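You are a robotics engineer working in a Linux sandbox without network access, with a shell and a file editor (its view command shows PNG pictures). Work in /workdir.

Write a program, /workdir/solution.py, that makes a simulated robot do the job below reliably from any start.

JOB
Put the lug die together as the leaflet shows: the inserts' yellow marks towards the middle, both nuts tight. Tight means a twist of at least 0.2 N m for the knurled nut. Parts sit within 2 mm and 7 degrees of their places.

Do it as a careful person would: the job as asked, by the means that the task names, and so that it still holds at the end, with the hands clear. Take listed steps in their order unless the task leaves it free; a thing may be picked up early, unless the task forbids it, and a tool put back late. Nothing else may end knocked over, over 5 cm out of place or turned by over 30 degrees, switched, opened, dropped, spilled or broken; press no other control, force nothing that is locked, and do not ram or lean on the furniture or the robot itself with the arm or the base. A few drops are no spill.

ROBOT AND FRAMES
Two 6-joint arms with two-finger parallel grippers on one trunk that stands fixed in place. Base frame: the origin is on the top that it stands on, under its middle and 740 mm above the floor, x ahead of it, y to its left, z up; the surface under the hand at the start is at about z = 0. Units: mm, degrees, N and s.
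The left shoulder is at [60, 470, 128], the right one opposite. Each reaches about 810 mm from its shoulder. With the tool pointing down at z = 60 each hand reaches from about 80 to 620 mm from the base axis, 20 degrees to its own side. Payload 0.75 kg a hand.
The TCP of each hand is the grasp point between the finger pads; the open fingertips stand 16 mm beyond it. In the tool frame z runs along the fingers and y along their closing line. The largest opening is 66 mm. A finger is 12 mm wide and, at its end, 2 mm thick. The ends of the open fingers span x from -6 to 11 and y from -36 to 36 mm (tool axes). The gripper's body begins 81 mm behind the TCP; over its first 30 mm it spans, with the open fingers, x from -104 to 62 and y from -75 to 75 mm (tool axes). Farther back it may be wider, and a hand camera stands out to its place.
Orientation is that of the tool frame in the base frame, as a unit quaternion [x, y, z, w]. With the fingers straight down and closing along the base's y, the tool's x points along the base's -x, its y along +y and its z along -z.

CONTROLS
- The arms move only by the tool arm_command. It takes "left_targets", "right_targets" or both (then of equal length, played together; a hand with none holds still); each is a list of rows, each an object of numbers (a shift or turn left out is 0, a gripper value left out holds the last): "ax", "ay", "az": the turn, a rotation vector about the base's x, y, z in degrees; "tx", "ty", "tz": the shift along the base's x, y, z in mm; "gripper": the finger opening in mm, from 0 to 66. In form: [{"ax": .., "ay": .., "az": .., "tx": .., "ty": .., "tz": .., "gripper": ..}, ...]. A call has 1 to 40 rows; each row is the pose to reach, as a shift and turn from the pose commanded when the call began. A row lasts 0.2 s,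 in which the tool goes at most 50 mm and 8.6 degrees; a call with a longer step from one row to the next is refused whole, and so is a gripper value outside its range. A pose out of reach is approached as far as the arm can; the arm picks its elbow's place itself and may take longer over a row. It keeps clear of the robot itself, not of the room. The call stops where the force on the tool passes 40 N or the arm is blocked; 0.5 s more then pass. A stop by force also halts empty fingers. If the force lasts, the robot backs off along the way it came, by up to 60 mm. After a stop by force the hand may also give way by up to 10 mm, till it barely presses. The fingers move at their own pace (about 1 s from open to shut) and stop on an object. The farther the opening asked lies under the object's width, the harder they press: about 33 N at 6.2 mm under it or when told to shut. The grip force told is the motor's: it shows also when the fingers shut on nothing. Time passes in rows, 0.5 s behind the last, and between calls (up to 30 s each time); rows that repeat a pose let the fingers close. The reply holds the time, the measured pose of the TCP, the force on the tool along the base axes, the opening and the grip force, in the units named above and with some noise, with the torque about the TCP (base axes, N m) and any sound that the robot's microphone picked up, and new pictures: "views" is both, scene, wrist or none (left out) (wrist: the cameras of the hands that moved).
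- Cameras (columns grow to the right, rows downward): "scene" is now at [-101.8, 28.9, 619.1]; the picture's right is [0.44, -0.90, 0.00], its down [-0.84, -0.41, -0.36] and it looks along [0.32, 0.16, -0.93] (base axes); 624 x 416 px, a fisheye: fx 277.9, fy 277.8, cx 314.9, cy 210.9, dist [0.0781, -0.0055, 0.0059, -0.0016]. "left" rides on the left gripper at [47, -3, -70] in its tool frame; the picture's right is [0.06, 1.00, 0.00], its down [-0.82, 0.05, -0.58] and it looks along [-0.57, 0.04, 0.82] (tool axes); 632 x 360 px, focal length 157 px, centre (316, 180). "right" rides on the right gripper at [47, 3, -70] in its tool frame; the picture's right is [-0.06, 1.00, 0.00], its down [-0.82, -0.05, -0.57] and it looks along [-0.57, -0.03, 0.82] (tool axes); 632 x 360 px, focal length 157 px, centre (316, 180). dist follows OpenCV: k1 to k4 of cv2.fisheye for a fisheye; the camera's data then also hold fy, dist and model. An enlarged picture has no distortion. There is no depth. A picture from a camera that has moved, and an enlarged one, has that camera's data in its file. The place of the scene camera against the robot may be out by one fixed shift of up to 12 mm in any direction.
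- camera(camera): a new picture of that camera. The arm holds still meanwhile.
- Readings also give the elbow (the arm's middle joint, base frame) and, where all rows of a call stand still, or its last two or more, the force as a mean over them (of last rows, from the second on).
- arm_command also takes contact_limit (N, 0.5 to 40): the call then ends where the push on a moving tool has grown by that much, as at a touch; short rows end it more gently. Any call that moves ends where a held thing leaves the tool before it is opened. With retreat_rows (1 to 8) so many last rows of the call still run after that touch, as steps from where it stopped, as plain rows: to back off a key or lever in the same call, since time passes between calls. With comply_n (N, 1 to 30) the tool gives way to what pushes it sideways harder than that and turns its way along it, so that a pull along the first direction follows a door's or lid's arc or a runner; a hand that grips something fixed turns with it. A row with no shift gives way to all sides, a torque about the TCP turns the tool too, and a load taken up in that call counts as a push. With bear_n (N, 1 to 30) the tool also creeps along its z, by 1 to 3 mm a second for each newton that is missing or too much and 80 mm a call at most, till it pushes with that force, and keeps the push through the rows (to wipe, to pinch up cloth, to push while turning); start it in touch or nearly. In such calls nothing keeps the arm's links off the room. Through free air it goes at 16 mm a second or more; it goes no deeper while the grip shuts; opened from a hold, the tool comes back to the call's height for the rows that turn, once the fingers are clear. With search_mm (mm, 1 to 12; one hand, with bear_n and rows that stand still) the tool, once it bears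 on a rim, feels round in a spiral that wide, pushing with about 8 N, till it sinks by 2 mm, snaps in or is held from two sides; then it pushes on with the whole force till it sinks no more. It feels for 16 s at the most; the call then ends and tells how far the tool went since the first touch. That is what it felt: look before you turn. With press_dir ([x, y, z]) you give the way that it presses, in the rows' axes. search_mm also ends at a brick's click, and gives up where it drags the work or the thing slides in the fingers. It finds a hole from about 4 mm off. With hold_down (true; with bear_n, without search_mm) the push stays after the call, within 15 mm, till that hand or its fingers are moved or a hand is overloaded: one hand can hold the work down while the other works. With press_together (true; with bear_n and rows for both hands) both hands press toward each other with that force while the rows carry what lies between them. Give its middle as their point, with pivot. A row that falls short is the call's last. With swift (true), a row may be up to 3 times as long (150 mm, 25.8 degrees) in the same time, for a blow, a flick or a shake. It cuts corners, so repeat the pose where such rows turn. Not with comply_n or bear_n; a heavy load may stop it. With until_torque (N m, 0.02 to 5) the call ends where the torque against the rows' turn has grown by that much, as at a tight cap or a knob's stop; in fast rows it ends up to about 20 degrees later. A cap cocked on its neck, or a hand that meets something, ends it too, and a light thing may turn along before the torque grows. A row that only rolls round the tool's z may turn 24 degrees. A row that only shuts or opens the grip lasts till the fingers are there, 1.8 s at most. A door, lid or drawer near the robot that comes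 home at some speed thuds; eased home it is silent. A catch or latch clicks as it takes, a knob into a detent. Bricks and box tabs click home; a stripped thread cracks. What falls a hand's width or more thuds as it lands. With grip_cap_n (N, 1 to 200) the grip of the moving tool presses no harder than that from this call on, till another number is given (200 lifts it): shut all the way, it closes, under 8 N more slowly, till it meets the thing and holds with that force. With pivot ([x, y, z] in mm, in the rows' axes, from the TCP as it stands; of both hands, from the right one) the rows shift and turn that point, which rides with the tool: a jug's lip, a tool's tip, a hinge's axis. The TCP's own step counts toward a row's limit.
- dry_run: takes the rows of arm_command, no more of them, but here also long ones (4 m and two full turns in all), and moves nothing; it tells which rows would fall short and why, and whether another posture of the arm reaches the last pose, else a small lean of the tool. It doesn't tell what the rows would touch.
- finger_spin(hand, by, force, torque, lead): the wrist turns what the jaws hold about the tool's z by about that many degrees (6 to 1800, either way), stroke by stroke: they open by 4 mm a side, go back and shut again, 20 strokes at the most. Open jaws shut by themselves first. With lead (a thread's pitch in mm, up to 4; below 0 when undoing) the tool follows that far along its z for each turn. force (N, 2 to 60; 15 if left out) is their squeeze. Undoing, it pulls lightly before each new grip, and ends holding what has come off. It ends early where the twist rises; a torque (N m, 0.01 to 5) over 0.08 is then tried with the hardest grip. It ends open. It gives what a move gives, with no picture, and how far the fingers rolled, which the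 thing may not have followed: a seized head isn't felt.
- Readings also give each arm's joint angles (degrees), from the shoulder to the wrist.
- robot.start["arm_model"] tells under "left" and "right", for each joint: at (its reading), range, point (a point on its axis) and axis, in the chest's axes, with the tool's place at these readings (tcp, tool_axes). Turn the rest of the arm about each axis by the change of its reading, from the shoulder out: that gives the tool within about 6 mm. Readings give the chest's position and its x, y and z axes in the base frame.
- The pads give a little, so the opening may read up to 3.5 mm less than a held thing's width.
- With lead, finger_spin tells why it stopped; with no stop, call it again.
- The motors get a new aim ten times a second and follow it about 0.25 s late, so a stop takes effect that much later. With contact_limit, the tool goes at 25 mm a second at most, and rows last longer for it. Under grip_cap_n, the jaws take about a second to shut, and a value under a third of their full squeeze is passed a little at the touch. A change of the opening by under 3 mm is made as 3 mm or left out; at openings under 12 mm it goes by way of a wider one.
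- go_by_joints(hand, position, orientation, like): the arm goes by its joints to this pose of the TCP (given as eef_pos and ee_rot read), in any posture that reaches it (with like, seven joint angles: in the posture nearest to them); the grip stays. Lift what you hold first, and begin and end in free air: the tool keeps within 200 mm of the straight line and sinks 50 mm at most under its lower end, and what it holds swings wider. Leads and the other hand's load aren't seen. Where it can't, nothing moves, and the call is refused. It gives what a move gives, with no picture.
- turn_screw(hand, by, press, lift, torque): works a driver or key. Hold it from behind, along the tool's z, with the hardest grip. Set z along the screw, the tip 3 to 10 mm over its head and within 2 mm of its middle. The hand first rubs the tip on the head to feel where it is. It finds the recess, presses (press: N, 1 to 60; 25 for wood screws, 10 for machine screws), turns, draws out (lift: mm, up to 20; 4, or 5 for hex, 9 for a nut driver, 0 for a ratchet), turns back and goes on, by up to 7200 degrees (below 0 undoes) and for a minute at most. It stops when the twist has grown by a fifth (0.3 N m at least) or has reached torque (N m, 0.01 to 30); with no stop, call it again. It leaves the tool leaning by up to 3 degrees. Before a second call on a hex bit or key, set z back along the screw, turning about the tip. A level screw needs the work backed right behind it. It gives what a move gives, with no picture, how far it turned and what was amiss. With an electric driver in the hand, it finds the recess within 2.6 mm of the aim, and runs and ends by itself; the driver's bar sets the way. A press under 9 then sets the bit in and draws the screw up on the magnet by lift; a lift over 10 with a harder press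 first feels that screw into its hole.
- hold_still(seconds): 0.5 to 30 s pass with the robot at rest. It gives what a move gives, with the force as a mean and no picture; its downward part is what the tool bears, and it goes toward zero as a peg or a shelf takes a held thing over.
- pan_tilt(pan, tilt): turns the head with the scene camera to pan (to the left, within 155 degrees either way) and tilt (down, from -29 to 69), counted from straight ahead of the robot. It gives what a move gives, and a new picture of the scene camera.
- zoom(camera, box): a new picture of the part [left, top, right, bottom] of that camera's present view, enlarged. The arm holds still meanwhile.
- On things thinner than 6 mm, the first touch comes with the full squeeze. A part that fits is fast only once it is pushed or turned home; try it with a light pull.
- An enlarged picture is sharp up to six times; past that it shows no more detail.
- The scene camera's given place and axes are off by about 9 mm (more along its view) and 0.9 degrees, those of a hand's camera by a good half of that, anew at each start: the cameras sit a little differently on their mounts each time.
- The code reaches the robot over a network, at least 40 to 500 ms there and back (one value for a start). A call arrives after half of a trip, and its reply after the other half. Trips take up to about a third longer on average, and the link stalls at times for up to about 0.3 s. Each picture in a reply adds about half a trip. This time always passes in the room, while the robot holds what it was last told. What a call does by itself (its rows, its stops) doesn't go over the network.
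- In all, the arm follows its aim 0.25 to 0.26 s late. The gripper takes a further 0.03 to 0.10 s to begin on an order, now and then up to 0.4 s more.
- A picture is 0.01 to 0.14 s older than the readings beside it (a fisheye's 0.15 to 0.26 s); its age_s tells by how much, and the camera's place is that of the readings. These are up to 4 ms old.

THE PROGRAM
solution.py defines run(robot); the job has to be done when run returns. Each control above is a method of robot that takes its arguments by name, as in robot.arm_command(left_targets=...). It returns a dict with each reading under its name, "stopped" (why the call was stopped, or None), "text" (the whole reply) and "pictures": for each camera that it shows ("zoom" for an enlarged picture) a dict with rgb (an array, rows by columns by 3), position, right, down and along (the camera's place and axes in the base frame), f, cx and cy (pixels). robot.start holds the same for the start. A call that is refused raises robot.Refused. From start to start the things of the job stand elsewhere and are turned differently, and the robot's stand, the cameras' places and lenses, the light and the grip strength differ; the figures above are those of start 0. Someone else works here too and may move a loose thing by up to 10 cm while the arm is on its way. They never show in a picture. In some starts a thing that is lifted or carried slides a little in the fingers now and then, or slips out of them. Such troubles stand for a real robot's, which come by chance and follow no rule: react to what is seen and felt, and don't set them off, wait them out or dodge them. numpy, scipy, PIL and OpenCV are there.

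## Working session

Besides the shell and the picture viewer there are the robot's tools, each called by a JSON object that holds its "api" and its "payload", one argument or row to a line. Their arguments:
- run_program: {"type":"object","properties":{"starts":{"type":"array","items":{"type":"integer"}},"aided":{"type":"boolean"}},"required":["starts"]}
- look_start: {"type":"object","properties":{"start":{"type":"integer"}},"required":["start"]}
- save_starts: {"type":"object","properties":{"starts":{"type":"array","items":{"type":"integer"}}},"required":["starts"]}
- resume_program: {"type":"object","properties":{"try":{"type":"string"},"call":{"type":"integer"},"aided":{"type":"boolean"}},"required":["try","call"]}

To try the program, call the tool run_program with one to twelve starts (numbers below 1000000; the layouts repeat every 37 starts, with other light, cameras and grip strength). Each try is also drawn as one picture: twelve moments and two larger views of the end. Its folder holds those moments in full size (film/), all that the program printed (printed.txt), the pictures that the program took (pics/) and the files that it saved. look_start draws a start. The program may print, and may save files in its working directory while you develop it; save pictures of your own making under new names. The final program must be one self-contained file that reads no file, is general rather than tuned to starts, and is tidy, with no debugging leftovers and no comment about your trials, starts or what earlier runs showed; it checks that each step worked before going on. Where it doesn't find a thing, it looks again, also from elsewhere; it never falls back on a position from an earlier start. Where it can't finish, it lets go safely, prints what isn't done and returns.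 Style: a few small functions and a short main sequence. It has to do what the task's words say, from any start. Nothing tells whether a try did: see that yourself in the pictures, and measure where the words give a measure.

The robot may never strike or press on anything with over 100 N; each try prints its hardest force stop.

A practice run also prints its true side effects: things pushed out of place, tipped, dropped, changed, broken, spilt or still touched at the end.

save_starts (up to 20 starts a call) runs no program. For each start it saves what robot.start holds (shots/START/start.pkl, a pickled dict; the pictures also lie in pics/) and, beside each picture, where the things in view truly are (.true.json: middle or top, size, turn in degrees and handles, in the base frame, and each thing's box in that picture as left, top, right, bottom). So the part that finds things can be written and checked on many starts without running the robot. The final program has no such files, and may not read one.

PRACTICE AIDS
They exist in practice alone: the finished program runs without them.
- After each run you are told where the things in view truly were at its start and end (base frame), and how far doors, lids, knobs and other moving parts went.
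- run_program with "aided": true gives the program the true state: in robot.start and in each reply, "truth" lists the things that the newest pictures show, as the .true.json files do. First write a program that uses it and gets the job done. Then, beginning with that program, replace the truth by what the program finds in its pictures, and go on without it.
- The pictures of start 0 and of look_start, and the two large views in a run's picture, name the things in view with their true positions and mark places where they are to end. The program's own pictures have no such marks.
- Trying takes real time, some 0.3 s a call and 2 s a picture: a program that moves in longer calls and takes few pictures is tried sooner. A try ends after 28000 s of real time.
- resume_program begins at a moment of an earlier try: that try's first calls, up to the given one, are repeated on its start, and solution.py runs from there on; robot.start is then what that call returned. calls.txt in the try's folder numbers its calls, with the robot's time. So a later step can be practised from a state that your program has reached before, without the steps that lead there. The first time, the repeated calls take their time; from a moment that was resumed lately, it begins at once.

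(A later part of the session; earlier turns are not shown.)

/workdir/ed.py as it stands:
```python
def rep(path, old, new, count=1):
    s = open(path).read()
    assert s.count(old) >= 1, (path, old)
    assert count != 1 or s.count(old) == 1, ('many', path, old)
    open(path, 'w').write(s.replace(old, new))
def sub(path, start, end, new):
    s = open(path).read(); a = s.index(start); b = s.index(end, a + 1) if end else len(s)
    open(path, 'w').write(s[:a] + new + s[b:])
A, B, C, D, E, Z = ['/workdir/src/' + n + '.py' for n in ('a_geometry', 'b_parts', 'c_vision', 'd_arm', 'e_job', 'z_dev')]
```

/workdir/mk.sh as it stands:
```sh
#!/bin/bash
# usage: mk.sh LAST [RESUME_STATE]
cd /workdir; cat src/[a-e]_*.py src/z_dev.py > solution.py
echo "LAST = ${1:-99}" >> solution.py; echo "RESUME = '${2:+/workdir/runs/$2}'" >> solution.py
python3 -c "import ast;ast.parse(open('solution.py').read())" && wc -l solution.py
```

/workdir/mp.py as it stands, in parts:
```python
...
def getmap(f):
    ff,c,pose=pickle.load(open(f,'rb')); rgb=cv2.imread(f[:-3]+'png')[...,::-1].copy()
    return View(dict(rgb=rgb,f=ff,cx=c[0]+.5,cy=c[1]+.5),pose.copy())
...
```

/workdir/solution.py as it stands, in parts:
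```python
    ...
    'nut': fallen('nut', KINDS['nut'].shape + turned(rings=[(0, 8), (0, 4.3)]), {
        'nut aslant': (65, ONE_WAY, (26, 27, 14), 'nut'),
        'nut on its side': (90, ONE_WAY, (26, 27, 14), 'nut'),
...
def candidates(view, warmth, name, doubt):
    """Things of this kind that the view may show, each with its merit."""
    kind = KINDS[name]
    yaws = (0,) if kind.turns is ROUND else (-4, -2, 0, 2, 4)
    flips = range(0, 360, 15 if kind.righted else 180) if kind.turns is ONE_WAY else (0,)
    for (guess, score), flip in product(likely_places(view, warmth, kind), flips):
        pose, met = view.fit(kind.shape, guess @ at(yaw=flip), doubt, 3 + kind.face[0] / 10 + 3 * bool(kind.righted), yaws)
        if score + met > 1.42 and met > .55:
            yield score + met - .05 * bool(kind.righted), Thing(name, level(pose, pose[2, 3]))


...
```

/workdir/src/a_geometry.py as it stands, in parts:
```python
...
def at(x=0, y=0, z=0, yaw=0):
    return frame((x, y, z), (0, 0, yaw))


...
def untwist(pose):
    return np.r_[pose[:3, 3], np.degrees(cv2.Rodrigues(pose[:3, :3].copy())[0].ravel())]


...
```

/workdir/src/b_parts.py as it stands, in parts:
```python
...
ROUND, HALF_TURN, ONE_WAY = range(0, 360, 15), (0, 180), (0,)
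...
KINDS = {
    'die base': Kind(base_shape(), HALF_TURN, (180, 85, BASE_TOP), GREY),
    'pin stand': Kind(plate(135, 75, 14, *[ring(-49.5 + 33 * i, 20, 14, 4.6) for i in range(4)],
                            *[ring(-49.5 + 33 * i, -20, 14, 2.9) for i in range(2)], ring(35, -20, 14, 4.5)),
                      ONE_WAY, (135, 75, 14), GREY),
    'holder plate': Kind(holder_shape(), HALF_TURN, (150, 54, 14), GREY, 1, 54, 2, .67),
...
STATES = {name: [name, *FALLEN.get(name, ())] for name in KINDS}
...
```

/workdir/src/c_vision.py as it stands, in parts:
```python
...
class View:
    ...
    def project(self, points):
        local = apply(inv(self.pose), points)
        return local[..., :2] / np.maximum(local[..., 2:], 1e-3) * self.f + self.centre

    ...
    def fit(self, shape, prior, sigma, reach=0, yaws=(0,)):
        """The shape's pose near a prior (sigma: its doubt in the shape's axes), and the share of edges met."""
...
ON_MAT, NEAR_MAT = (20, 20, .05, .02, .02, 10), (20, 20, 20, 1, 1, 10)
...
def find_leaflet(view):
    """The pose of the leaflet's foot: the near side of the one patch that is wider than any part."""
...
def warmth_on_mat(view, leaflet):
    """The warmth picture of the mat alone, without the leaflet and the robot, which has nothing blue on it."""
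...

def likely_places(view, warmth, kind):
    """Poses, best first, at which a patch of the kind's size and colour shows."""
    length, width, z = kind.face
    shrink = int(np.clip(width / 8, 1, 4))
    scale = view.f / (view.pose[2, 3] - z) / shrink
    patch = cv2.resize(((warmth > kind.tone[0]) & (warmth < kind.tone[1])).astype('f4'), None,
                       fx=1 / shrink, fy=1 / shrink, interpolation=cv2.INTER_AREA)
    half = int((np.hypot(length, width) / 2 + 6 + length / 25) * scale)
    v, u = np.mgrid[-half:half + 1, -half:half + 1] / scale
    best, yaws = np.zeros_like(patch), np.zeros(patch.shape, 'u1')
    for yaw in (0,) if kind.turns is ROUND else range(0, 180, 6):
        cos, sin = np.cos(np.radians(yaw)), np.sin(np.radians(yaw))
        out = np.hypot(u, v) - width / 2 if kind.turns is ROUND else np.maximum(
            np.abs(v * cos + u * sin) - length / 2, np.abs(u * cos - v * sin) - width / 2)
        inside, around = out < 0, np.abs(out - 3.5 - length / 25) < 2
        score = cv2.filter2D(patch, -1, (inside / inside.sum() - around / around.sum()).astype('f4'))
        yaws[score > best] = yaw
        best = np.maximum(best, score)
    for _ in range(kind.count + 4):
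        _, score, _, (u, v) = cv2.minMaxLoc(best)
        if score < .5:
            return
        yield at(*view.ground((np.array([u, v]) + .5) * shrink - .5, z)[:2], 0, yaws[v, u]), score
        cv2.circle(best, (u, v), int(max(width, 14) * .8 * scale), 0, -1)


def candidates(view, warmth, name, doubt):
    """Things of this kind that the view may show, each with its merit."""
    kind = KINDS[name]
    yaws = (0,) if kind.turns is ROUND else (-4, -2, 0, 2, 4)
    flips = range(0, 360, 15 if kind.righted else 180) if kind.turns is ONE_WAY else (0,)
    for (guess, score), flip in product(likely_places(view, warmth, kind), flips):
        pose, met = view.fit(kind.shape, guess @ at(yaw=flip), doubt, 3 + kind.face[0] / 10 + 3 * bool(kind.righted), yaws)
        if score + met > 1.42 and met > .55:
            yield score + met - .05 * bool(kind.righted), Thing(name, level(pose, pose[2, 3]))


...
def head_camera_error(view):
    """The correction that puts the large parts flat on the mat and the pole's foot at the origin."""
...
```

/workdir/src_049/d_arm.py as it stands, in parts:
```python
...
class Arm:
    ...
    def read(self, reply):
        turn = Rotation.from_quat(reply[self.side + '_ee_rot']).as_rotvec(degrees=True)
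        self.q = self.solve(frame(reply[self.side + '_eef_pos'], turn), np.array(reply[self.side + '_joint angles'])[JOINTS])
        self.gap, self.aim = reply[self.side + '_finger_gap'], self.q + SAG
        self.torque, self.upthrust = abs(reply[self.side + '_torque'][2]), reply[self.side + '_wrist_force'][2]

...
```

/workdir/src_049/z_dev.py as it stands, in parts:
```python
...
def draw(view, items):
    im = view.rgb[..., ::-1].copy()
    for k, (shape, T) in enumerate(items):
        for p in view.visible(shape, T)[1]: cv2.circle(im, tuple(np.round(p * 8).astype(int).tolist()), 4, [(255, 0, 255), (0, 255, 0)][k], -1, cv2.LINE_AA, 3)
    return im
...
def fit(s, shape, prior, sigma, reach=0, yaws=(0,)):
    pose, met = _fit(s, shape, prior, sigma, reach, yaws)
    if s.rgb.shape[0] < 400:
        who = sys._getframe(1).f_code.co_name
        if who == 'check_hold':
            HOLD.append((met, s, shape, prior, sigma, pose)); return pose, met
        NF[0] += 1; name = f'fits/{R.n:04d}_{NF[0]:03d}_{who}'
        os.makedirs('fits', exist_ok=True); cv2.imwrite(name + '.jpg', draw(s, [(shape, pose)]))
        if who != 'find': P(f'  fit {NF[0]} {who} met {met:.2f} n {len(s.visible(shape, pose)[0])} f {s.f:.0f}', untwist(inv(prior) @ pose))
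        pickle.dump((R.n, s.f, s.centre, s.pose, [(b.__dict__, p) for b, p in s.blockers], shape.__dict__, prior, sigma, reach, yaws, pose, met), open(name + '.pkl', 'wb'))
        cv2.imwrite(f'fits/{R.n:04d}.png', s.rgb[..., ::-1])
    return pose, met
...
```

{"api": "run_program", "payload": {
  "starts": [0,1,2,3,5,6,7,8],
  "aided": true
}}

```text
start 0: the program ran to its end; ended at 1043 s after 598 calls; force stops 0; side effects: none; picture: runs/050_start0/film.png
truly, at the start (base frame, mm): die base middle [222.0, -64.0, 43.0], turned 106.0 degrees; spacer rail middle [396.0, 303.0, 17.0], turned 27.0 degrees; spacer rail middle [105.0, 20.0, 17.0], turned -118.0 degrees; ejector plate middle [270.0, 154.0, 5.0], turned 155.0 degrees; ejector pin middle [257.0, -207.0, 32.0], turned -92.0 degrees; ejector pin middle [256.0, -240.0, 32.0], turned -92.0 degrees; return spring middle [100.0, -193.0, 12.0], turned -45.0 degrees; return spring middle [316.0, -187.0, 12.0], turned 5.0 degrees; holder plate middle [402.0, -91.0, 7.0], turned 112.0 degrees; runner block middle [26.0, 202.0, 8.0], turned 173.0 degrees; cavity insert middle [211.0, 307.0, 8.0], turned -34.0 degrees; cavity insert middle [290.0, 274.0, 8.0], turned -6.0 degrees; sprue cone middle [65.0, -290.0, 15.0], turned -135.0 degrees; washer middle [366.0, -280.0, 15.0], turned -105.0 degrees; washer middle [353.0, -328.0, 15.0], turned -105.0 degrees; knurled nut middle [404.0, 178.0, 11.0], turned 163.0 degrees
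truly, at the end (base frame, mm): die base middle [222.0, -64.0, 43.0], turned 106.0 degrees; spacer rail middle [393.0, 66.0, 11.0], turned -100.0 degrees; spacer rail middle [204.0, -4.0, 35.0], turned -74.0 degrees; ejector plate middle [270.0, 154.0, 5.0], turned 155.0 degrees; ejector pin middle [257.0, -207.0, 32.0], turned -92.0 degrees; ejector pin middle [256.0, -240.0, 32.0], turned -92.0 degrees; ejector pin middle [255.0, -273.0, 32.0], turned -92.0 degrees; ejector pin middle [254.0, -306.0, 32.0], turned -92.0 degrees; return spring middle [316.0, -187.0, 12.0], turned 5.0 degrees; holder plate middle [402.0, -91.0, 7.0], turned 112.0 degrees; runner block middle [26.0, 202.0, 8.0], turned 173.0 degrees; cavity insert middle [211.0, 307.0, 8.0], turned -34.0 degrees; cavity insert middle [290.0, 274.0, 8.0], turned -6.0 degrees; washer middle [366.0, -280.0, 15.0], turned -105.0 degrees; washer middle [353.0, -328.0, 15.0], turned -105.0 degrees; knurled nut middle [122.0, 108.0, 13.0], turned 52.0 degrees
Trying again: Can't pickle <class '<run_path>.Shape'>: import of module '<run_path>' failed
Trying again: Can't pickle <class '<run_path>.Shape'>: import of module '<run_path>' failed
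Trying again: Can't pickle <class '<run_path>.Shape'>: import of module '<run_path>' failed
Trying again: Can't pickle <class '<run_path>.Shape'>: import of module '<run_path>' failed
Trying again: Can't pickle <class '<run_path>.Shape'>: import of module '<run_path>' failed
Trying again: Can't pickle <class '<run_path>.Shape'>: import of module '<run_path>' failed

start 1: the program ran to its end; ended at 789 s after 509 calls; force stops 0; side effects: none; picture: runs/050_start1/film.png
truly, at the start (base frame, mm): die base middle [283.0, 34.0, 43.0], turned -87.0 degrees; spacer rail middle [352.0, 225.0, 17.0], turned -77.0 degrees; spacer rail middle [151.0, 138.0, 17.0], turned -108.0 degrees; ejector plate middle [188.0, 332.0, 5.0], turned 22.0 degrees; return spring middle [33.0, -272.0, 12.0], turned 67.0 degrees; return spring middle [342.0, -160.0, 12.0], turned -45.0 degrees; holder plate middle [406.0, -55.0, 7.0], turned -91.0 degrees; runner block middle [419.0, 76.0, 8.0], turned 26.0 degrees; cavity insert middle [255.0, 200.0, 8.0], turned -170.0 degrees; cavity insert middle [434.0, 371.0, 8.0], turned 106.0 degrees; sprue cone middle [344.0, -225.0, 15.0], turned 145.0 degrees; washer middle [238.0, -256.0, 15.0], turned -90.0 degrees; washer middle [238.0, -306.0, 15.0], turned -90.0 degrees; knurled nut middle [223.0, -169.0, 11.0], turned -108.0 degrees; knurled nut middle [362.0, -384.0, 11.0], turned -75.0 degrees; washer rest middle [238.0, -281.0, 8.0], turned -90.0 degrees
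truly, at the end (base frame, mm): die base middle [283.0, 34.0, 43.0], turned -87.0 degrees; spacer rail middle [352.0, 225.0, 17.0], turned -77.0 degrees; spacer rail middle [151.0, 138.0, 17.0], turned -108.0 degrees; ejector plate middle [188.0, 332.0, 5.0], turned 22.0 degrees; return spring middle [33.0, -272.0, 12.0], turned 67.0 degrees; return spring middle [342.0, -160.0, 12.0], turned -45.0 degrees; holder plate middle [406.0, -55.0, 7.0], turned -91.0 degrees; runner block middle [419.0, 76.0, 8.0], turned 26.0 degrees; cavity insert middle [255.0, 200.0, 8.0], turned -170.0 degrees; cavity insert middle [434.0, 371.0, 8.0], turned 106.0 degrees; sprue cone middle [344.0, -225.0, 15.0], turned 145.0 degrees; washer middle [238.0, -256.0, 15.0], turned -90.0 degrees; washer middle [238.0, -306.0, 15.0], turned -90.0 degrees; knurled nut middle [301.0, -84.0, 13.0], turned -158.0 degrees; knurled nut middle [124.0, 15.0, 12.0], turned 60.0 degrees; washer rest middle [238.0, -281.0, 8.0], turned -90.0 degrees
Trying again: Can't pickle <class '<run_path>.Shape'>: import of module '<run_path>' failed
Trying again: Can't pickle <class '<run_path>.Shape'>: import of module '<run_path>' failed
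Trying again: Can't pickle <class '<run_path>.Shape'>: import of module '<run_path>' failed
Trying again: Can't pickle <class '<run_path>.Shape'>: import of module '<run_path>' failed
Trying again: Can't pickle <class '<run_path>.Shape'>: import of module '<run_path>' failed
Trying again: Can't pickle <class '<run_path>.Shape'>: import of module '<run_path>' failed

start 2: the program ran to its end; ended at 516 s after 313 calls; force stops 0; side effects: none; picture: runs/050_start2/film.png
truly, at the start (base frame, mm): die base middle [229.0, -40.0, 43.0], turned -90.0 degrees; spacer rail middle [415.0, 134.0, 17.0], turned -75.0 degrees; spacer rail middle [321.0, 309.0, 17.0], turned 141.0 degrees; ejector plate middle [284.0, 183.0, 5.0], turned -169.0 degrees; ejector pin middle [254.0, -185.0, 32.0], turned -100.0 degrees; ejector pin middle [249.0, -218.0, 32.0], turned -100.0 degrees; ejector pin middle [243.0, -250.0, 32.0], turned -100.0 degrees; ejector pin middle [238.0, -283.0, 32.0], turned -100.0 degrees; return spring middle [143.0, -271.0, 12.0], turned -121.0 degrees; return spring middle [448.0, -335.0, 12.0], turned -31.0 degrees; holder plate middle [332.0, 18.0, 7.0], turned 88.0 degrees; runner block middle [423.0, 214.0, 8.0], turned 134.0 degrees; cavity insert middle [118.0, 12.0, 8.0], turned 89.0 degrees; cavity insert middle [406.0, 288.0, 8.0], turned -83.0 degrees; sprue cone middle [425.0, -287.0, 15.0], turned -53.0 degrees; washer middle [327.0, -189.0, 15.0], turned -95.0 degrees
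truly, at the end (base frame, mm): die base middle [229.0, -40.0, 43.0], turned -90.0 degrees; spacer rail middle [415.0, 134.0, 17.0], turned -75.0 degrees; spacer rail middle [321.0, 309.0, 17.0], turned 141.0 degrees; ejector plate middle [284.0, 183.0, 5.0], turned -169.0 degrees; ejector pin middle [254.0, -185.0, 32.0], turned -100.0 degrees; ejector pin middle [249.0, -218.0, 32.0], turned -100.0 degrees; ejector pin middle [243.0, -250.0, 32.0], turned -100.0 degrees; ejector pin middle [238.0, -283.0, 32.0], turned -100.0 degrees; return spring middle [143.0, -271.0, 12.0], turned -121.0 degrees; holder plate middle [332.0, 18.0, 7.0], turned 88.0 degrees; runner block middle [423.0, 214.0, 8.0], turned 134.0 degrees; cavity insert middle [118.0, 12.0, 8.0], turned 89.0 degrees; cavity insert middle [406.0, 288.0, 8.0], turned -83.0 degrees; sprue cone middle [425.0, -287.0, 15.0], turned -53.0 degrees; washer middle [327.0, -189.0, 15.0], turned -95.0 degrees; washer middle [322.0, -239.0, 15.0], turned -95.0 degrees
Trying again: Can't pickle <class '<run_path>.Shape'>: import of module '<run_path>' failed
Trying again: Can't pickle <class '<run_path>.Shape'>: import of module '<run_path>' failed
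Trying again: Can't pickle <class '<run_path>.Shape'>: import of module '<run_path>' failed
Trying again: Can't pickle <class '<run_path>.Shape'>: import of module '<run_path>' failed
Trying again: Can't pickle <class '<run_path>.Shape'>: import of module '<run_path>' failed
Trying again: Can't pickle <class '<run_path>.Shape'>: import of module '<run_path>' failed

start 3: the program ran to its end; ended at 740 s after 430 calls; force stops 0; side effects: none; picture: runs/050_start3/film.png
truly, at the start (base frame, mm): die base middle [135.0, 37.0, 43.0], turned -87.0 degrees; spacer rail middle [296.0, 142.0, 17.0], turned -127.0 degrees; spacer rail middle [110.0, -140.0, 17.0], turned -29.0 degrees; ejector plate middle [25.0, 280.0, 5.0], turned -108.0 degrees; ejector pin middle [165.0, -213.0, 32.0], turned -96.0 degrees; ejector pin middle [161.0, -245.0, 32.0], turned -96.0 degrees; ejector pin middle [158.0, -278.0, 32.0], turned -96.0 degrees; ejector pin middle [154.0, -311.0, 32.0], turned -96.0 degrees; return spring middle [326.0, -95.0, 12.0], turned 0.0 degrees; return spring middle [35.0, -250.0, 12.0], turned 177.0 degrees; holder plate middle [254.0, 12.0, 7.0], turned -99.0 degrees; runner block middle [212.0, 178.0, 8.0], turned -27.0 degrees; cavity insert middle [333.0, 250.0, 8.0], turned 63.0 degrees; cavity insert middle [121.0, 191.0, 8.0], turned -149.0 degrees; sprue cone middle [232.0, -96.0, 15.0], turned 171.0 degrees; washer middle [234.0, -187.0, 15.0], turned -92.0 degrees
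truly, at the end (base frame, mm): die base middle [135.0, 37.0, 43.0], turned -87.0 degrees; spacer rail middle [409.0, 289.0, 11.0], turned -140.0 degrees; spacer rail middle [132.0, 100.0, 35.0], turned -87.0 degrees; ejector plate middle [25.0, 280.0, 5.0], turned -108.0 degrees; return spring middle [326.0, -95.0, 12.0], turned 0.0 degrees; return spring middle [35.0, -250.0, 12.0], turned 177.0 degrees; holder plate middle [254.0, 12.0, 7.0], turned -99.0 degrees; runner block middle [212.0, 178.0, 8.0], turned -27.0 degrees; cavity insert middle [333.0, 250.0, 8.0], turned 63.0 degrees; cavity insert middle [121.0, 191.0, 8.0], turned -149.0 degrees; sprue cone middle [232.0, -96.0, 15.0], turned 171.0 degrees; washer middle [234.0, -187.0, 15.0], turned -92.0 degrees; washer middle [232.0, -237.0, 15.0], turned -92.0 degrees; knurled nut middle [386.0, -268.0, 12.0], turned 1.0 degrees; knurled nut middle [313.0, -285.0, 12.0], turned 18.0 degrees; door plate middle [316.0, -696.0, 15.0], turned -90.0 degrees
Trying again: Can't pickle <class '<run_path>.Shape'>: import of module '<run_path>' failed
Trying again: Can't pickle <class '<run_path>.Shape'>: import of module '<run_path>' failed
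Trying again: Can't pickle <class '<run_path>.Shape'>: import of module '<run_path>' failed
Trying again: Can't pickle <class '<run_path>.Shape'>: import of module '<run_path>' failed
Trying again: Can't pickle <class '<run_path>.Shape'>: import of module '<run_path>' failed
Trying again: Can't pickle <class '<run_path>.Shape'>: import of module '<run_path>' failed

start 5: the program ran to its end; ended at 538 s after 310 calls; force stops 0; side effects: none; picture: runs/050_start5/film.png
truly, at the start (base frame, mm): die base middle [188.0, -11.0, 43.0], turned 87.0 degrees; spacer rail middle [315.0, 131.0, 17.0], turned -2.0 degrees; spacer rail middle [265.0, 315.0, 17.0], turned -98.0 degrees; ejector plate middle [352.0, 245.0, 5.0], turned 10.0 degrees; return spring middle [330.0, 59.0, 12.0], turned -166.0 degrees; return spring middle [391.0, -218.0, 12.0], turned -44.0 degrees; holder plate middle [404.0, 13.0, 7.0], turned -104.0 degrees; runner block middle [177.0, 196.0, 8.0], turned 10.0 degrees; cavity insert middle [410.0, 404.0, 8.0], turned -63.0 degrees; cavity insert middle [432.0, 170.0, 8.0], turned -19.0 degrees; sprue cone middle [304.0, -139.0, 15.0], turned 117.0 degrees; washer middle [260.0, -240.0, 15.0], turned -113.0 degrees; washer middle [240.0, -286.0, 15.0], turned -113.0 degrees; knurled nut middle [355.0, -107.0, 11.0], turned -89.0 degrees; knurled nut middle [317.0, -378.0, 11.0], turned 86.0 degrees; washer rest middle [250.0, -263.0, 8.0], turned -113.0 degrees
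truly, at the end (base frame, mm): die base middle [188.0, -11.0, 43.0], turned 87.0 degrees; spacer rail middle [315.0, 131.0, 17.0], turned -2.0 degrees; spacer rail middle [265.0, 315.0, 17.0], turned -98.0 degrees; ejector plate middle [352.0, 245.0, 5.0], turned 10.0 degrees; return spring middle [330.0, 59.0, 12.0], turned -166.0 degrees; return spring middle [391.0, -218.0, 12.0], turned -44.0 degrees; holder plate middle [404.0, 13.0, 7.0], turned -104.0 degrees; runner block middle [177.0, 196.0, 8.0], turned 10.0 degrees; cavity insert middle [410.0, 404.0, 8.0], turned -63.0 degrees; cavity insert middle [432.0, 170.0, 8.0], turned -19.0 degrees; sprue cone middle [304.0, -139.0, 15.0], turned 117.0 degrees; washer middle [260.0, -240.0, 15.0], turned -113.0 degrees; washer middle [240.0, -286.0, 15.0], turned -113.0 degrees; knurled nut middle [268.0, -195.0, 12.0], turned -119.0 degrees; knurled nut middle [367.0, -311.0, 12.0], turned 46.0 degrees; washer rest middle [250.0, -263.0, 8.0], turned -113.0 degrees
Trying again: Can't pickle <class '<run_path>.Shape'>: import of module '<run_path>' failed
Trying again: Can't pickle <class '<run_path>.Shape'>: import of module '<run_path>' failed
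Trying again: Can't pickle <class '<run_path>.Shape'>: import of module '<run_path>' failed
Trying again: Can't pickle <class '<run_path>.Shape'>: import of module '<run_path>' failed
Trying again: Can't pickle <class '<run_path>.Shape'>: import of module '<run_path>' failed
Trying again: Can't pickle <class '<run_path>.Shape'>: import of module '<run_path>' failed

start 6: the program ran to its end; ended at 807 s after 463 calls; force stops 0; side effects: none; picture: runs/050_start6/film.png
truly, at the start (base frame, mm): die base middle [231.0, -34.0, 43.0], turned -108.0 degrees; spacer rail middle [239.0, 386.0, 17.0], turned 132.0 degrees; spacer rail middle [196.0, 198.0, 17.0], turned 152.0 degrees; ejector plate middle [341.0, 171.0, 5.0], turned -79.0 degrees; ejector pin middle [275.0, -216.0, 32.0], turned -107.0 degrees; ejector pin middle [265.0, -248.0, 32.0], turned -107.0 degrees; ejector pin middle [255.0, -280.0, 32.0], turned -107.0 degrees; ejector pin middle [246.0, -311.0, 32.0], turned -107.0 degrees; return spring middle [314.0, -397.0, 12.0], turned 122.0 degrees; return spring middle [149.0, -164.0, 12.0], turned 140.0 degrees; holder plate middle [432.0, -12.0, 7.0], turned -84.0 degrees; runner block middle [242.0, 273.0, 8.0], turned 123.0 degrees; cavity insert middle [434.0, 149.0, 8.0], turned 44.0 degrees; cavity insert middle [405.0, 327.0, 8.0], turned 61.0 degrees; core pin middle [236.0, -205.0, 17.0], turned -107.0 degrees; core pin middle [227.0, -236.0, 17.0], turned -107.0 degrees
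truly, at the end (base frame, mm): die base middle [231.0, -34.0, 43.0], turned -108.0 degrees; spacer rail middle [215.0, 109.0, 11.0], turned 31.0 degrees; spacer rail middle [250.0, 26.0, 35.0], turned 72.0 degrees; ejector plate middle [341.0, 171.0, 5.0], turned -79.0 degrees; ejector pin middle [275.0, -216.0, 32.0], turned -107.0 degrees; ejector pin middle [265.0, -248.0, 32.0], turned -107.0 degrees; ejector pin middle [255.0, -280.0, 32.0], turned -107.0 degrees; ejector pin middle [246.0, -311.0, 32.0], turned -107.0 degrees; return spring middle [314.0, -397.0, 12.0], turned 122.0 degrees; holder plate middle [432.0, -12.0, 7.0], turned -84.0 degrees; runner block middle [242.0, 273.0, 8.0], turned 123.0 degrees; cavity insert middle [434.0, 149.0, 8.0], turned 44.0 degrees; cavity insert middle [405.0, 327.0, 8.0], turned 61.0 degrees; core pin middle [236.0, -205.0, 17.0], turned -107.0 degrees; core pin middle [227.0, -236.0, 17.0], turned -107.0 degrees; sprue cone middle [460.0, -118.0, 15.0], turned -156.0 degrees
Trying again: the right arm was stopped: stopped in row 6 (right hand): the held thing left the tool; the commanded pose is now the measured one
Trying again: Can't pickle <class '<run_path>.Shape'>: import of module '<run_path>' failed
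Trying again: Can't pickle <class '<run_path>.Shape'>: import of module '<run_path>' failed
Trying again: Can't pickle <class '<run_path>.Shape'>: import of module '<run_path>' failed
Trying again: Can't pickle <class '<run_path>.Shape'>: import of module '<run_path>' failed
Trying again: Can't pickle <class '<run_path>.Shape'>: import of module '<run_path>' failed
Trying again: Can't pickle <class '<run_path>.Shape'>: import of module '<run_path>' failed

start 7: the program ran to its end; ended at 599 s after 318 calls; force stops 0; side effects: none; picture: runs/050_start7/film.png
truly, at the start (base frame, mm): die base middle [206.0, -53.0, 43.0], turned 2.0 degrees; spacer rail middle [248.0, 224.0, 17.0], turned -82.0 degrees; spacer rail middle [239.0, 46.0, 17.0], turned -54.0 degrees; ejector plate middle [327.0, 279.0, 5.0], turned -82.0 degrees; ejector pin middle [258.0, -189.0, 32.0], turned -83.0 degrees; ejector pin middle [262.0, -222.0, 32.0], turned -83.0 degrees; ejector pin middle [266.0, -255.0, 32.0], turned -83.0 degrees; ejector pin middle [270.0, -287.0, 32.0], turned -83.0 degrees; return spring middle [239.0, 117.0, 12.0], turned 87.0 degrees; holder plate middle [392.0, -42.0, 7.0], turned 90.0 degrees; runner block middle [232.0, 272.0, 8.0], turned -90.0 degrees; cavity insert middle [421.0, 288.0, 8.0], turned -80.0 degrees; cavity insert middle [516.0, 315.0, 8.0], turned -174.0 degrees; washer middle [379.0, -174.0, 15.0], turned -120.0 degrees; washer middle [354.0, -218.0, 15.0], turned -120.0 degrees; knurled nut middle [108.0, -271.0, 11.0], turned -127.0 degrees
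truly, at the end (base frame, mm): die base middle [206.0, -53.0, 43.0], turned 2.0 degrees; spacer rail middle [248.0, 224.0, 17.0], turned -82.0 degrees; spacer rail middle [239.0, 46.0, 17.0], turned -54.0 degrees; ejector plate middle [327.0, 279.0, 5.0], turned -82.0 degrees; ejector pin middle [258.0, -189.0, 32.0], turned -83.0 degrees; ejector pin middle [262.0, -222.0, 32.0], turned -83.0 degrees; ejector pin middle [266.0, -255.0, 32.0], turned -83.0 degrees; ejector pin middle [270.0, -287.0, 32.0], turned -83.0 degrees; return spring middle [239.0, 117.0, 12.0], turned 87.0 degrees; holder plate middle [392.0, -42.0, 7.0], turned 90.0 degrees; runner block middle [232.0, 272.0, 8.0], turned -90.0 degrees; cavity insert middle [421.0, 288.0, 8.0], turned -80.0 degrees; cavity insert middle [516.0, 315.0, 8.0], turned -174.0 degrees; core pin middle [222.0, -227.0, 17.0], turned -83.0 degrees; washer middle [379.0, -174.0, 15.0], turned -120.0 degrees; washer middle [354.0, -218.0, 15.0], turned -120.0 degrees
Trying again: Can't pickle <class '<run_path>.Shape'>: import of module '<run_path>' failed
Trying again: Can't pickle <class '<run_path>.Shape'>: import of module '<run_path>' failed
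Trying again: Can't pickle <class '<run_path>.Shape'>: import of module '<run_path>' failed
Trying again: Can't pickle <class '<run_path>.Shape'>: import of module '<run_path>' failed
Trying again: Can't pickle <class '<run_path>.Shape'>: import of module '<run_path>' failed
Trying again: Can't pickle <class '<run_path>.Shape'>: import of module '<run_path>' failed

start 8: the program ran to its end; ended at 740 s after 494 calls; force stops 0; side effects: none; picture: runs/050_start8/film.png
truly, at the start (base frame, mm): die base middle [117.0, -27.0, 43.0], turned -82.0 degrees; spacer rail middle [-23.0, 300.0, 17.0], turned -52.0 degrees; spacer rail middle [235.0, 139.0, 17.0], turned 106.0 degrees; ejector plate middle [267.0, 309.0, 5.0], turned -143.0 degrees; holder plate middle [268.0, -44.0, 7.0], turned 85.0 degrees; runner block middle [219.0, 89.0, 8.0], turned -95.0 degrees; cavity insert middle [299.0, 128.0, 8.0], turned 11.0 degrees; cavity insert middle [285.0, 427.0, 8.0], turned -18.0 degrees; washer middle [211.0, -171.0, 15.0], turned -68.0 degrees; washer middle [229.0, -217.0, 15.0], turned -68.0 degrees; knurled nut middle [296.0, -178.0, 11.0], turned 122.0 degrees; knurled nut middle [299.0, -274.0, 11.0], turned -77.0 degrees; washer rest middle [220.0, -194.0, 8.0], turned -68.0 degrees; pin stand middle [85.0, -258.0, 7.0], turned -91.0 degrees
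truly, at the end (base frame, mm): die base middle [117.0, -27.0, 43.0], turned -82.0 degrees; spacer rail middle [-23.0, 300.0, 17.0], turned -52.0 degrees; spacer rail middle [235.0, 139.0, 17.0], turned 106.0 degrees; ejector plate middle [267.0, 309.0, 5.0], turned -143.0 degrees; return spring middle [114.0, 190.0, 12.0], turned -133.0 degrees; holder plate middle [268.0, -44.0, 7.0], turned 85.0 degrees; runner block middle [219.0, 89.0, 8.0], turned -95.0 degrees; cavity insert middle [299.0, 128.0, 8.0], turned 11.0 degrees; cavity insert middle [285.0, 427.0, 8.0], turned -18.0 degrees; washer middle [211.0, -171.0, 15.0], turned -68.0 degrees; washer middle [229.0, -217.0, 15.0], turned -68.0 degrees; knurled nut middle [350.0, -267.0, 13.0], turned 177.0 degrees; knurled nut middle [324.0, -253.0, 12.0], turned -1.0 degrees; door plate middle [316.0, -696.0, 15.0], turned -90.0 degrees; cam middle [244.0, -697.0, 15.0], turned 0.0 degrees; plate rest middle [286.0, -700.0, 7.0], turned -90.0 degrees
Trying again: Can't pickle <class '<run_path>.Shape'>: import of module '<run_path>' failed
Trying again: Can't pickle <class '<run_path>.Shape'>: import of module '<run_path>' failed
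Trying again: Can't pickle <class '<run_path>.Shape'>: import of module '<run_path>' failed
Trying again: Can't pickle <class '<run_path>.Shape'>: import of module '<run_path>' failed
Trying again: Can't pickle <class '<run_path>.Shape'>: import of module '<run_path>' failed
Trying again: Can't pickle <class '<run_path>.Shape'>: import of module '<run_path>' failed
```

```bash
cd /workdir && grep -h -E "DROP|  now" runs/050_start*/dev.txt | cut -c1-260; grep -h -E "^\[[0-9]+\] PICK.*(aslant|side|upside)" runs/050_start*/dev.txt | sort -u -k3 | cut -c1-160 | head -30; sed -i 's/shape.__dict__, prior/{k: v for k, v in shape.__dict__.items() if k != "upright"}, prior/g; s/\[(b.__dict__, p) for b, p in s.blockers\]/[({k: v for k, v in b.__dict__.items() if k != "upright"}, p) for b, p in s.blockers]/g' src/z_dev.py; grep -c upright src/z_dev.py
```

```text
[119] DROP rail up 0.0018070774084957798 h 30
[137]   now [('rail', [105.0, 21.0, 62.0]), ('rail on its side', [392.0, 67.0, 81.0])] [([393.0, 66.0, 11.0], -100.0, 90), ([105.0, 20.0, 17.0], -118.0, 0)]
[157] DROP nut up 0.10203701605253539 h 30
[175]   now [('nut', [403.0, 178.0, 0.0]), ('nut on its side', [150.0, 99.0, -177.0])] [([404.0, 178.0, 11.0], 163.0, 0), ([157.0, 99.0, 13.0], -86.0, 90)]
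[196] DROP nut up 0.11426264139140992 h 110
[241]   now [('nut on its side', [150.0, 99.0, -177.0])] [([122.0, 108.0, 13.0], 52.0, 90), ([157.0, 99.0, 13.0], -86.0, 90)]
[118] DROP nut up 0.06907772158371363 h 70
[137]   now [('nut', [223.0, -168.0, 0.0]), ('nut aslant', [129.0, 14.0, -13.0])] [([223.0, -169.0, 11.0], -108.0, 0), ([124.0, 15.0, 12.0], 60.0, 65)]
[156] DROP nut up 0.050243692724321914 h 70
[200]   now [('nut on its side', [297.0, -78.0, 112.0])] [([301.0, -84.0, 13.0], -158.0, 90), ([124.0, 15.0, 12.0], 60.0, 65), ([231.0, -665.0, 7.0], -90.0, 0)]
[115] DROP nut up 0.027140377858187695 h 110
[133]   now [('nut', [383.0, -166.0, 0.0]), ('nut aslant', [174.0, 133.0, -55.0])] []
[152] DROP nut up 0.0990361345336307 h 30
[170]   now [('nut on its side', [378.0, -127.0, 162.0]), ('nut aslant', [174.0, 133.0, -55.0])] []
[124] DROP rail up 0.03906885062047604 h 30
[143]   now [('rail', [109.0, -141.0, 151.0]), ('rail on its side', [411.0, 282.0, 115.0])] [([409.0, 289.0, 11.0], -140.0, 90), ([110.0, -140.0, 17.0], -29.0, 0)]
[161] DROP nut up 0.13018982100792287 h 70
[179]   now [('nut', [323.0, -222.0, 0.0]), ('nut aslant', [383.0, -278.0, -90.0])] []
[198] DROP nut up 0.12275228571599567 h 110
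[216]   now [('nut aslant', [383.0, -278.0, -91.0]), ('nut aslant', [312.0, -295.0, -74.0])] []
[112] DROP nut up 0.12317918430603475 h 110
[130]   now [('nut', [355.0, -107.0, 0.0]), ('nut aslant', [363.0, -307.0, 134.0])] [([355.0, -107.0, 11.0], -89.0, 0), ([367.0, -311.0, 12.0], 46.0, 65)]
[147] DROP nut up 0.12724207332353074 h 110
[165]   now [('nut aslant', [364.0, -307.0, 139.0]), ('nut aslant', [263.0, -197.0, -158.0])] [([268.0, -195.0, 12.0], -119.0, 65), ([367.0, -311.0, 12.0], 46.0, 65)]
[132] DROP rail up 0.14350966986573946 h 30
[150]   now [('rail', [199.0, 196.0, 152.0]), ('rail on its side', [217.0, 107.0, 30.0])] [([215.0, 109.0, 11.0], 31.0, 90), ([196.0, 198.0, 17.0], 152.0, 0)]
[205] DROP nut up 0.1555599322240905 h 30
[223]   now [('nut', [322.0, -360.0, 0.0]), ('nut on its side', [399.0, -279.0, 93.0])] []
[241] DROP nut up 0.040650657516547145 h 30
[260]   now [('nut on its side', [399.0, -279.0, 93.0]), ('nut aslant', [348.0, -89.0, -79.0])] []
[117] DROP nut up 0.1466190327254512 h 110
[135]   now [('nut', [154.0, -353.0, 0.0]), ('nut aslant', [396.0, 107.0, 8.0])] [([390.0, 112.0, 12.0], 151.0, 65)]
[155] DROP nut up 0.15684362481703162 h 70
[173]   now [('nut aslant', [82.0, -318.0, 154.0]), ('nut aslant', [396.0, 107.0, 8.0])] [([390.0, 112.0, 12.0], 151.0, 65)]
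[118] DROP nut up 0.1580699962169561 h 110
[136]   now [('nut', [296.0, -176.0, 0.0]), ('nut aslant', [318.0, -253.0, -140.0])] [([296.0, -178.0, 11.0], 122.0, 0), ([324.0, -253.0, 12.0], -1.0, 65)]
[155] DROP nut up 0.09162066529801857 h 30
[199]   now [('nut aslant', [319.0, -253.0, -142.0])] [([350.0, -267.0, 13.0], 177.0, 90), ([324.0, -253.0, 12.0], -1.0, 65)]
[238] PICK left nut aslant [173.72 133.21 -55.33] lean -15 q [ 68.  23. 101.   1.  76.   8.] st 433
[282] PICK left nut aslant [173.72 133.21 -55.38] lean -15 q [ 68.  23. 101.   1.  76.   8.] st 433
[260] PICK left nut aslant [173.72 133.21 -55.39] lean 0 q [ 70.  14. 114.  -3.  57.  12.] st 382
[265] PICK left nut aslant [396.23 107.1    7.47] lean 0 q [45. 34. 80.  3. 68. 56.] st 501
[173] PICK left nut aslant [396.26 107.13   7.59] lean 0 q [45. 33. 80.  3. 68. 56.] st 501
[311] PICK left nut aslant [396.27 107.1    7.56] lean 0 q [45. 34. 80.  3. 68. 56.] st 501
[195] PICK left nut aslant [396.28 107.1    7.6 ] lean -15 q [  41.   40.   70.   15.   82. -132.] st 531
[219] PICK left nut aslant [396.28 107.18   8.7 ] lean 0 q [45. 33. 80.  3. 68. 57.] st 501
[241] PICK left nut aslant [396.29 107.08   7.53] lean -15 q [  41.   40.   69.   15.   82. -132.] st 531
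[287] PICK left nut aslant [396.29 107.09   7.51] lean -15 q [  41.   40.   69.   15.   82. -132.] st 531
[432] PICK left rail on its side [ 216.73  106.9  -150.37] lean 0 q [ 70.  19. 107.  -4.  53. -81.] st 403
[410] PICK left rail on its side [216.72 106.93  29.8 ] lean 0 q [ 69.  19. 107.  -3.  53.  98.] st 402
[388] PICK left rail on its side [216.73 106.92  29.76] lean -45 q [ 47.  27. 108.  45.  66.  48.] st 399
[364] PICK left rail on its side [216.74 106.91  29.75] lean -45 q [  47.   26.  108.   45.   66. -132.] st 399
[342] PICK left rail on its side [216.74 106.92  29.71] lean -45 q [ 47.  27. 108.  45.  66.  48.] st 400
[456] PICK left rail on its side [216.74 106.95  29.67] lean 0 q [ 69.  19. 107.  -3.  53.  98.] st 402
[319] PICK left rail on its side [216.85 106.73  29.38] lean -45 q [  47.   26.  108.   45.   67. -132.] st 400
[543] PICK left rail on its side [392.35  66.82  80.67] lean -45 q [  36.   30.  102.   64.   42. -108.] st 428
[351] PICK left rail on its side [392.38  66.75  80.66] lean -45 q [  36.   30.  102.   64.   42. -108.] st 428
[495] PICK left rail on its side [392.39  66.81  80.61] lean -45 q [ 35.  30. 102.  65.  42.  71.] st 426
[300] PICK left rail on its side [392.41  66.74  80.65] lean -45 q [ 35.  30. 102.  65.  42.  71.] st 426
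[307] PICK left rail on its side [411.04 282.25 114.73] lean -45 q [  10.   12.  133.   82.   37. -129.] st 291
[280] PICK left rail on its side [411.05 282.22 114.9 ] lean -45 q [  9.  12. 134.  84.  37.  49.] st 288
[399] PICK left rail on its side [411.05 282.26 -65.21] lean 15 q [ 23.  13. 117.  14.  41. -54.] st 364
[375] PICK left rail on its side [411.05 282.26 114.87] lean 0 q [ 28.  18. 107.  -1.  56. 142.] st 403
[329] PICK left rail on its side [411.07 282.2  114.78] lean -45 q [  9.  13. 134.  83.  37.  49.] st 288
[421] PICK left rail on its side [411.09 282.2  114.66] lean -15 q [ 22.  13. 118.  15.  41. 124.] st 360
[353] PICK left rail on its side [411.09 282.2  114.75] lean -45 q [  10.   12.  133.   82.   37. -129.] st 291
[303] PICK right nut aslant [ 262.54 -196.67 -157.67] lean -33 q [ 67.   1. 140. -60.  27.  93.] st 262
[211] PICK right nut aslant [ 262.55 -196.67 -157.63] lean -33 q [ 67.   1. 140. -60.  27.  93.] st 262
2
```

```bash
cd /workdir && cat > a11.py <<'E'
from mp import *
CASES=[(0,'nut',[(122,108),(157,99)]),(1,'nut',[(301,-84),(124,15)]),(8,'nut',[(350,-267),(324,-253)]),(3,'rail',[(409,289)]),(3,'nut',[(386,-268),(313,-285)]),(5,'nut',[(268,-195),(367,-311)])]
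ims=[]
for s,name,pts in CASES:
    ms=sorted(glob.glob(f'runs/050_start{s}/map*.pkl')); v=getmap(ms[0]); e=head_camera_error(v); v.pose=e@v.pose; leaf=find_leaflet(v)
    v=getmap(ms[-1]); v.pose=e@v.pose; w=warmth_on_mat(v,leaf)
    for p in pts:
        rows=[]
        for st in STATES[name]:
            kind=KINDS[st]; yaws = (0,) if kind.turns is ROUND else (-4, -2, 0, 2, 4)
            for (g,sc),flip in product(likely_places(v,w,kind), range(0,360,15) if kind.turns is ONE_WAY else (0,)):
                if norm(g[:2,3]-p)<16:
                    pose,met=v.fit(kind.shape,g@at(yaw=flip),ON_MAT,3+kind.face[0]/10+3*bool(kind.righted),yaws); rows.append((sc+met,sc,met,st,pose))
        rows.sort(key=lambda r:-r[0]); print(s,p,[(round(float(r[1]),2),round(float(r[2]),2),r[3],*untwist(r[4])[[0,1,5]].round().astype(int).tolist()) for r in rows[:3]])
        u,vv=v.project((*p,10)).astype(int); im=draw(v,[(KINDS[r[3]].shape,r[4]) for r in rows[:1]],3)[max(0,(vv-45)*3):(vv+45)*3,max(0,(u-45)*3):(u+45)*3]; ims.append(cv2.resize(im,(270,270)))
ims+= [ims[0]*0]*(-len(ims)%6)
cv2.imwrite('v.png',np.vstack([np.hstack(ims[i:i+6]) for i in range(0,len(ims),6)]))
E
python3 a11.py
```

```text
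0 (122, 108) [(0.59, 0.45, 'nut', 121, 106, 0), (0.59, 0.42, 'nut upside down', 127, 108, 0)]
0 (157, 99) [(0.63, 0.96, 'nut on its side', 150, 99, -177), (0.63, 0.96, 'nut on its side', 150, 99, -176), (0.63, 0.95, 'nut on its side', 150, 99, -177)]
1 (301, -84) [(0.65, 0.93, 'nut on its side', 297, -76, 113), (0.65, 0.93, 'nut on its side', 297, -76, 112), (0.65, 0.92, 'nut on its side', 297, -76, 112)]
1 (124, 15) [(0.65, 0.7, 'nut aslant', 128, 16, -10), (0.65, 0.69, 'nut aslant', 128, 16, -13), (0.65, 0.69, 'nut aslant', 128, 16, -11)]
8 (350, -267) [(0.53, 0.54, 'nut upside down', 357, -269, 0), (0.54, 0.44, 'nut', 350, -265, 0)]
8 (324, -253) [(0.79, 0.94, 'nut aslant', 321, -253, -142), (0.79, 0.92, 'nut aslant', 321, -253, -141), (0.79, 0.91, 'nut aslant', 321, -253, -141)]
3 (409, 289) [(0.95, 0.87, 'rail on its side', 411, 282, 115), (0.68, 0.17, 'rail', 402, 276, 99)]
3 (386, -268) [(0.71, 0.94, 'nut aslant', 383, -278, -91), (0.71, 0.94, 'nut aslant', 383, -278, -90), (0.71, 0.94, 'nut aslant', 383, -278, -90)]
3 (313, -285) [(0.72, 0.73, 'nut aslant', 312, -295, -73), (0.72, 0.71, 'nut aslant', 312, -295, -77), (0.72, 0.71, 'nut aslant', 312, -294, -73)]
5 (268, -195) [(0.94, 0.91, 'nut aslant', 263, -197, -158), (0.94, 0.9, 'nut aslant', 263, -197, -156), (0.94, 0.9, 'nut aslant', 263, -197, -157)]
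5 (367, -311) [(0.87, 0.97, 'nut aslant', 364, -307, 139), (0.87, 0.96, 'nut aslant', 363, -307, 134), (0.87, 0.95, 'nut aslant', 364, -307, 142)]
```

View /workdir/v.png

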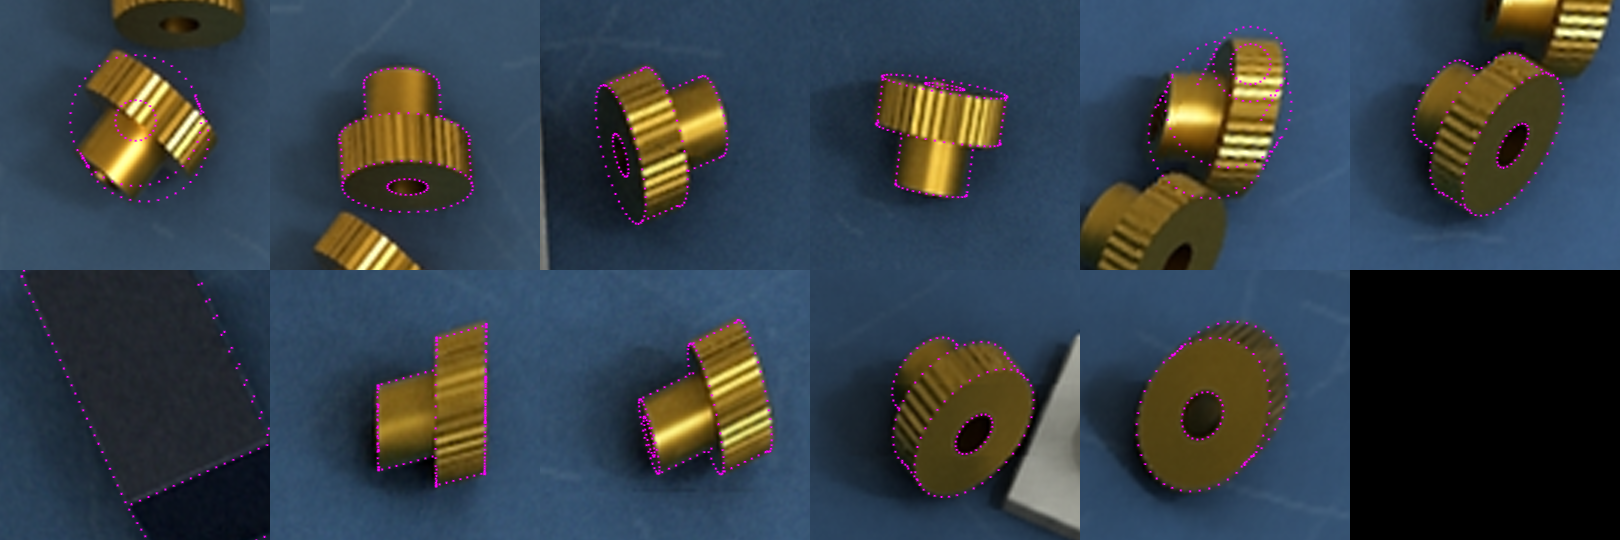

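```bash
cd /workdir && cat > a12.py <<'E'
from mp import *
import re
src=open('src/c_vision.py').read(); exec(src[src.index('def likely_places'):src.index('def candidates')].replace('score < .5','score < .2'))
CASES=[(0,'nut',[(122,108),(157,99)]),(1,'nut',[(301,-84),(124,15)]),(8,'nut',[(350,-267),(324,-253)]),(3,'nut',[(386,-268),(313,-285)]),(5,'nut',[(268,-195),(367,-311)])]
for s,name,pts in CASES:
    ms=sorted(glob.glob(f'runs/050_start{s}/map*.pkl')); v=getmap(ms[0]); e=head_camera_error(v); v.pose=e@v.pose; leaf=find_leaflet(v)
    v=getmap(ms[-1]); v.pose=e@v.pose; w=warmth_on_mat(v,leaf)
    out=[[] for p in pts]
    for face in [(26,27,14),(22,22,14),(24,24,14),(26,18,14),(27,22,14),(28,14,14),(28,20,14)]:
        l=list(likely_places(v,w,replace(KINDS['nut aslant'],face=face)))
        for o,p in zip(out,pts): o.append(max([(round(sc,2),round(norm(g[:2,3]-p))) for g,sc in l if norm(g[:2,3]-p)<16],default=None))
    for o in out: print(s,o)
E
python3 a12.py
```

```text
0 [None, (0.62, 2), (0.59, 3), (0.66, 2), (0.59, 1), (0.67, 2), (0.59, 1)]
0 [(0.63, 1), (0.75, 1), (0.7, 1), (0.72, 1), (0.67, 1), (0.7, 3), (0.69, 1)]
1 [(0.65, 3), (0.74, 4), (0.71, 4), (0.8, 3), (0.72, 3), (0.74, 3), (0.75, 2)]
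1 [(0.65, 1), (0.79, 3), (0.72, 3), (0.75, 1), (0.71, 3), (0.72, 4), (0.71, 4)]
8 [None, (0.59, 5), (0.57, 4), (0.65, 6), (0.61, 5), (0.71, 5), (0.62, 5)]
8 [(0.79, 2), (0.8, 2), (0.83, 2), (0.79, 3), (0.83, 3), (0.79, 6), (0.81, 2)]
3 [(0.71, 3), (0.78, 5), (0.73, 6), (0.78, 7), (0.77, 4), (0.76, 4), (0.78, 5)]
3 [(0.72, 4), (0.78, 6), (0.76, 4), (0.77, 6), (0.75, 7), (0.81, 5), (0.76, 7)]
5 [(0.94, 4), (0.86, 4), (0.93, 4), (0.85, 4), (0.93, 4), (0.78, 5), (0.9, 4)]
5 [(0.87, 5), (0.75, 9), (0.81, 5), (0.77, 6), (0.88, 6), (0.66, 4), (0.89, 6)]
```

```bash
cd /workdir && python3 - <<'E'
from ed import *
rep(B,"ONE_WAY, (26, 27, 14), 'nut')","ONE_WAY, (26, 18, 14), 'nut')",2)
rep(C,"yield score + met - .05 * bool(kind.righted), Thing","yield score + met, Thing")
E
python3 a11.py | cut -c1-130; ./mk.sh 0 && cat x12.py >> solution.py
```

```text
0 (122, 108) [(0.66, 0.77, 'nut on its side', 125, 105, -37), (0.66, 0.76, 'nut on its side', 125, 104, -39), (0.66, 0.76, 'nut on
0 (157, 99) [(0.72, 0.96, 'nut on its side', 150, 99, -176), (0.72, 0.95, 'nut on its side', 150, 99, -177), (0.72, 0.94, 'nut on 
1 (301, -84) [(0.8, 0.93, 'nut on its side', 297, -76, 113), (0.8, 0.92, 'nut on its side', 297, -76, 112), (0.8, 0.92, 'nut on it
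1 (124, 15) [(0.75, 0.71, 'nut aslant', 128, 16, -13), (0.75, 0.7, 'nut aslant', 128, 16, -10), (0.75, 0.69, 'nut aslant', 128, 16
8 (350, -267) [(0.65, 0.78, 'nut on its side', 351, -269, -92), (0.65, 0.78, 'nut on its side', 351, -269, -93), (0.65, 0.77, 'nut
8 (324, -253) [(0.79, 0.94, 'nut aslant', 321, -253, -142), (0.79, 0.92, 'nut aslant', 321, -253, -141), (0.79, 0.91, 'nut aslant'
3 (409, 289) [(0.95, 0.87, 'rail on its side', 411, 282, 115), (0.68, 0.17, 'rail', 402, 276, 99)]
3 (386, -268) [(0.78, 0.94, 'nut aslant', 383, -278, -91), (0.78, 0.94, 'nut aslant', 383, -278, -90), (0.78, 0.94, 'nut aslant', 
3 (313, -285) [(0.77, 0.73, 'nut aslant', 312, -295, -73), (0.77, 0.7, 'nut aslant', 312, -294, -73), (0.77, 0.7, 'nut aslant', 31
5 (268, -195) [(0.85, 0.9, 'nut aslant', 263, -197, -157), (0.85, 0.9, 'nut aslant', 263, -197, -158), (0.85, 0.9, 'nut aslant', 2
5 (367, -311) [(0.77, 0.96, 'nut aslant', 363, -307, 137), (0.77, 0.95, 'nut aslant', 363, -307, 135), (0.77, 0.95, 'nut aslant', 
1730 solution.py
```

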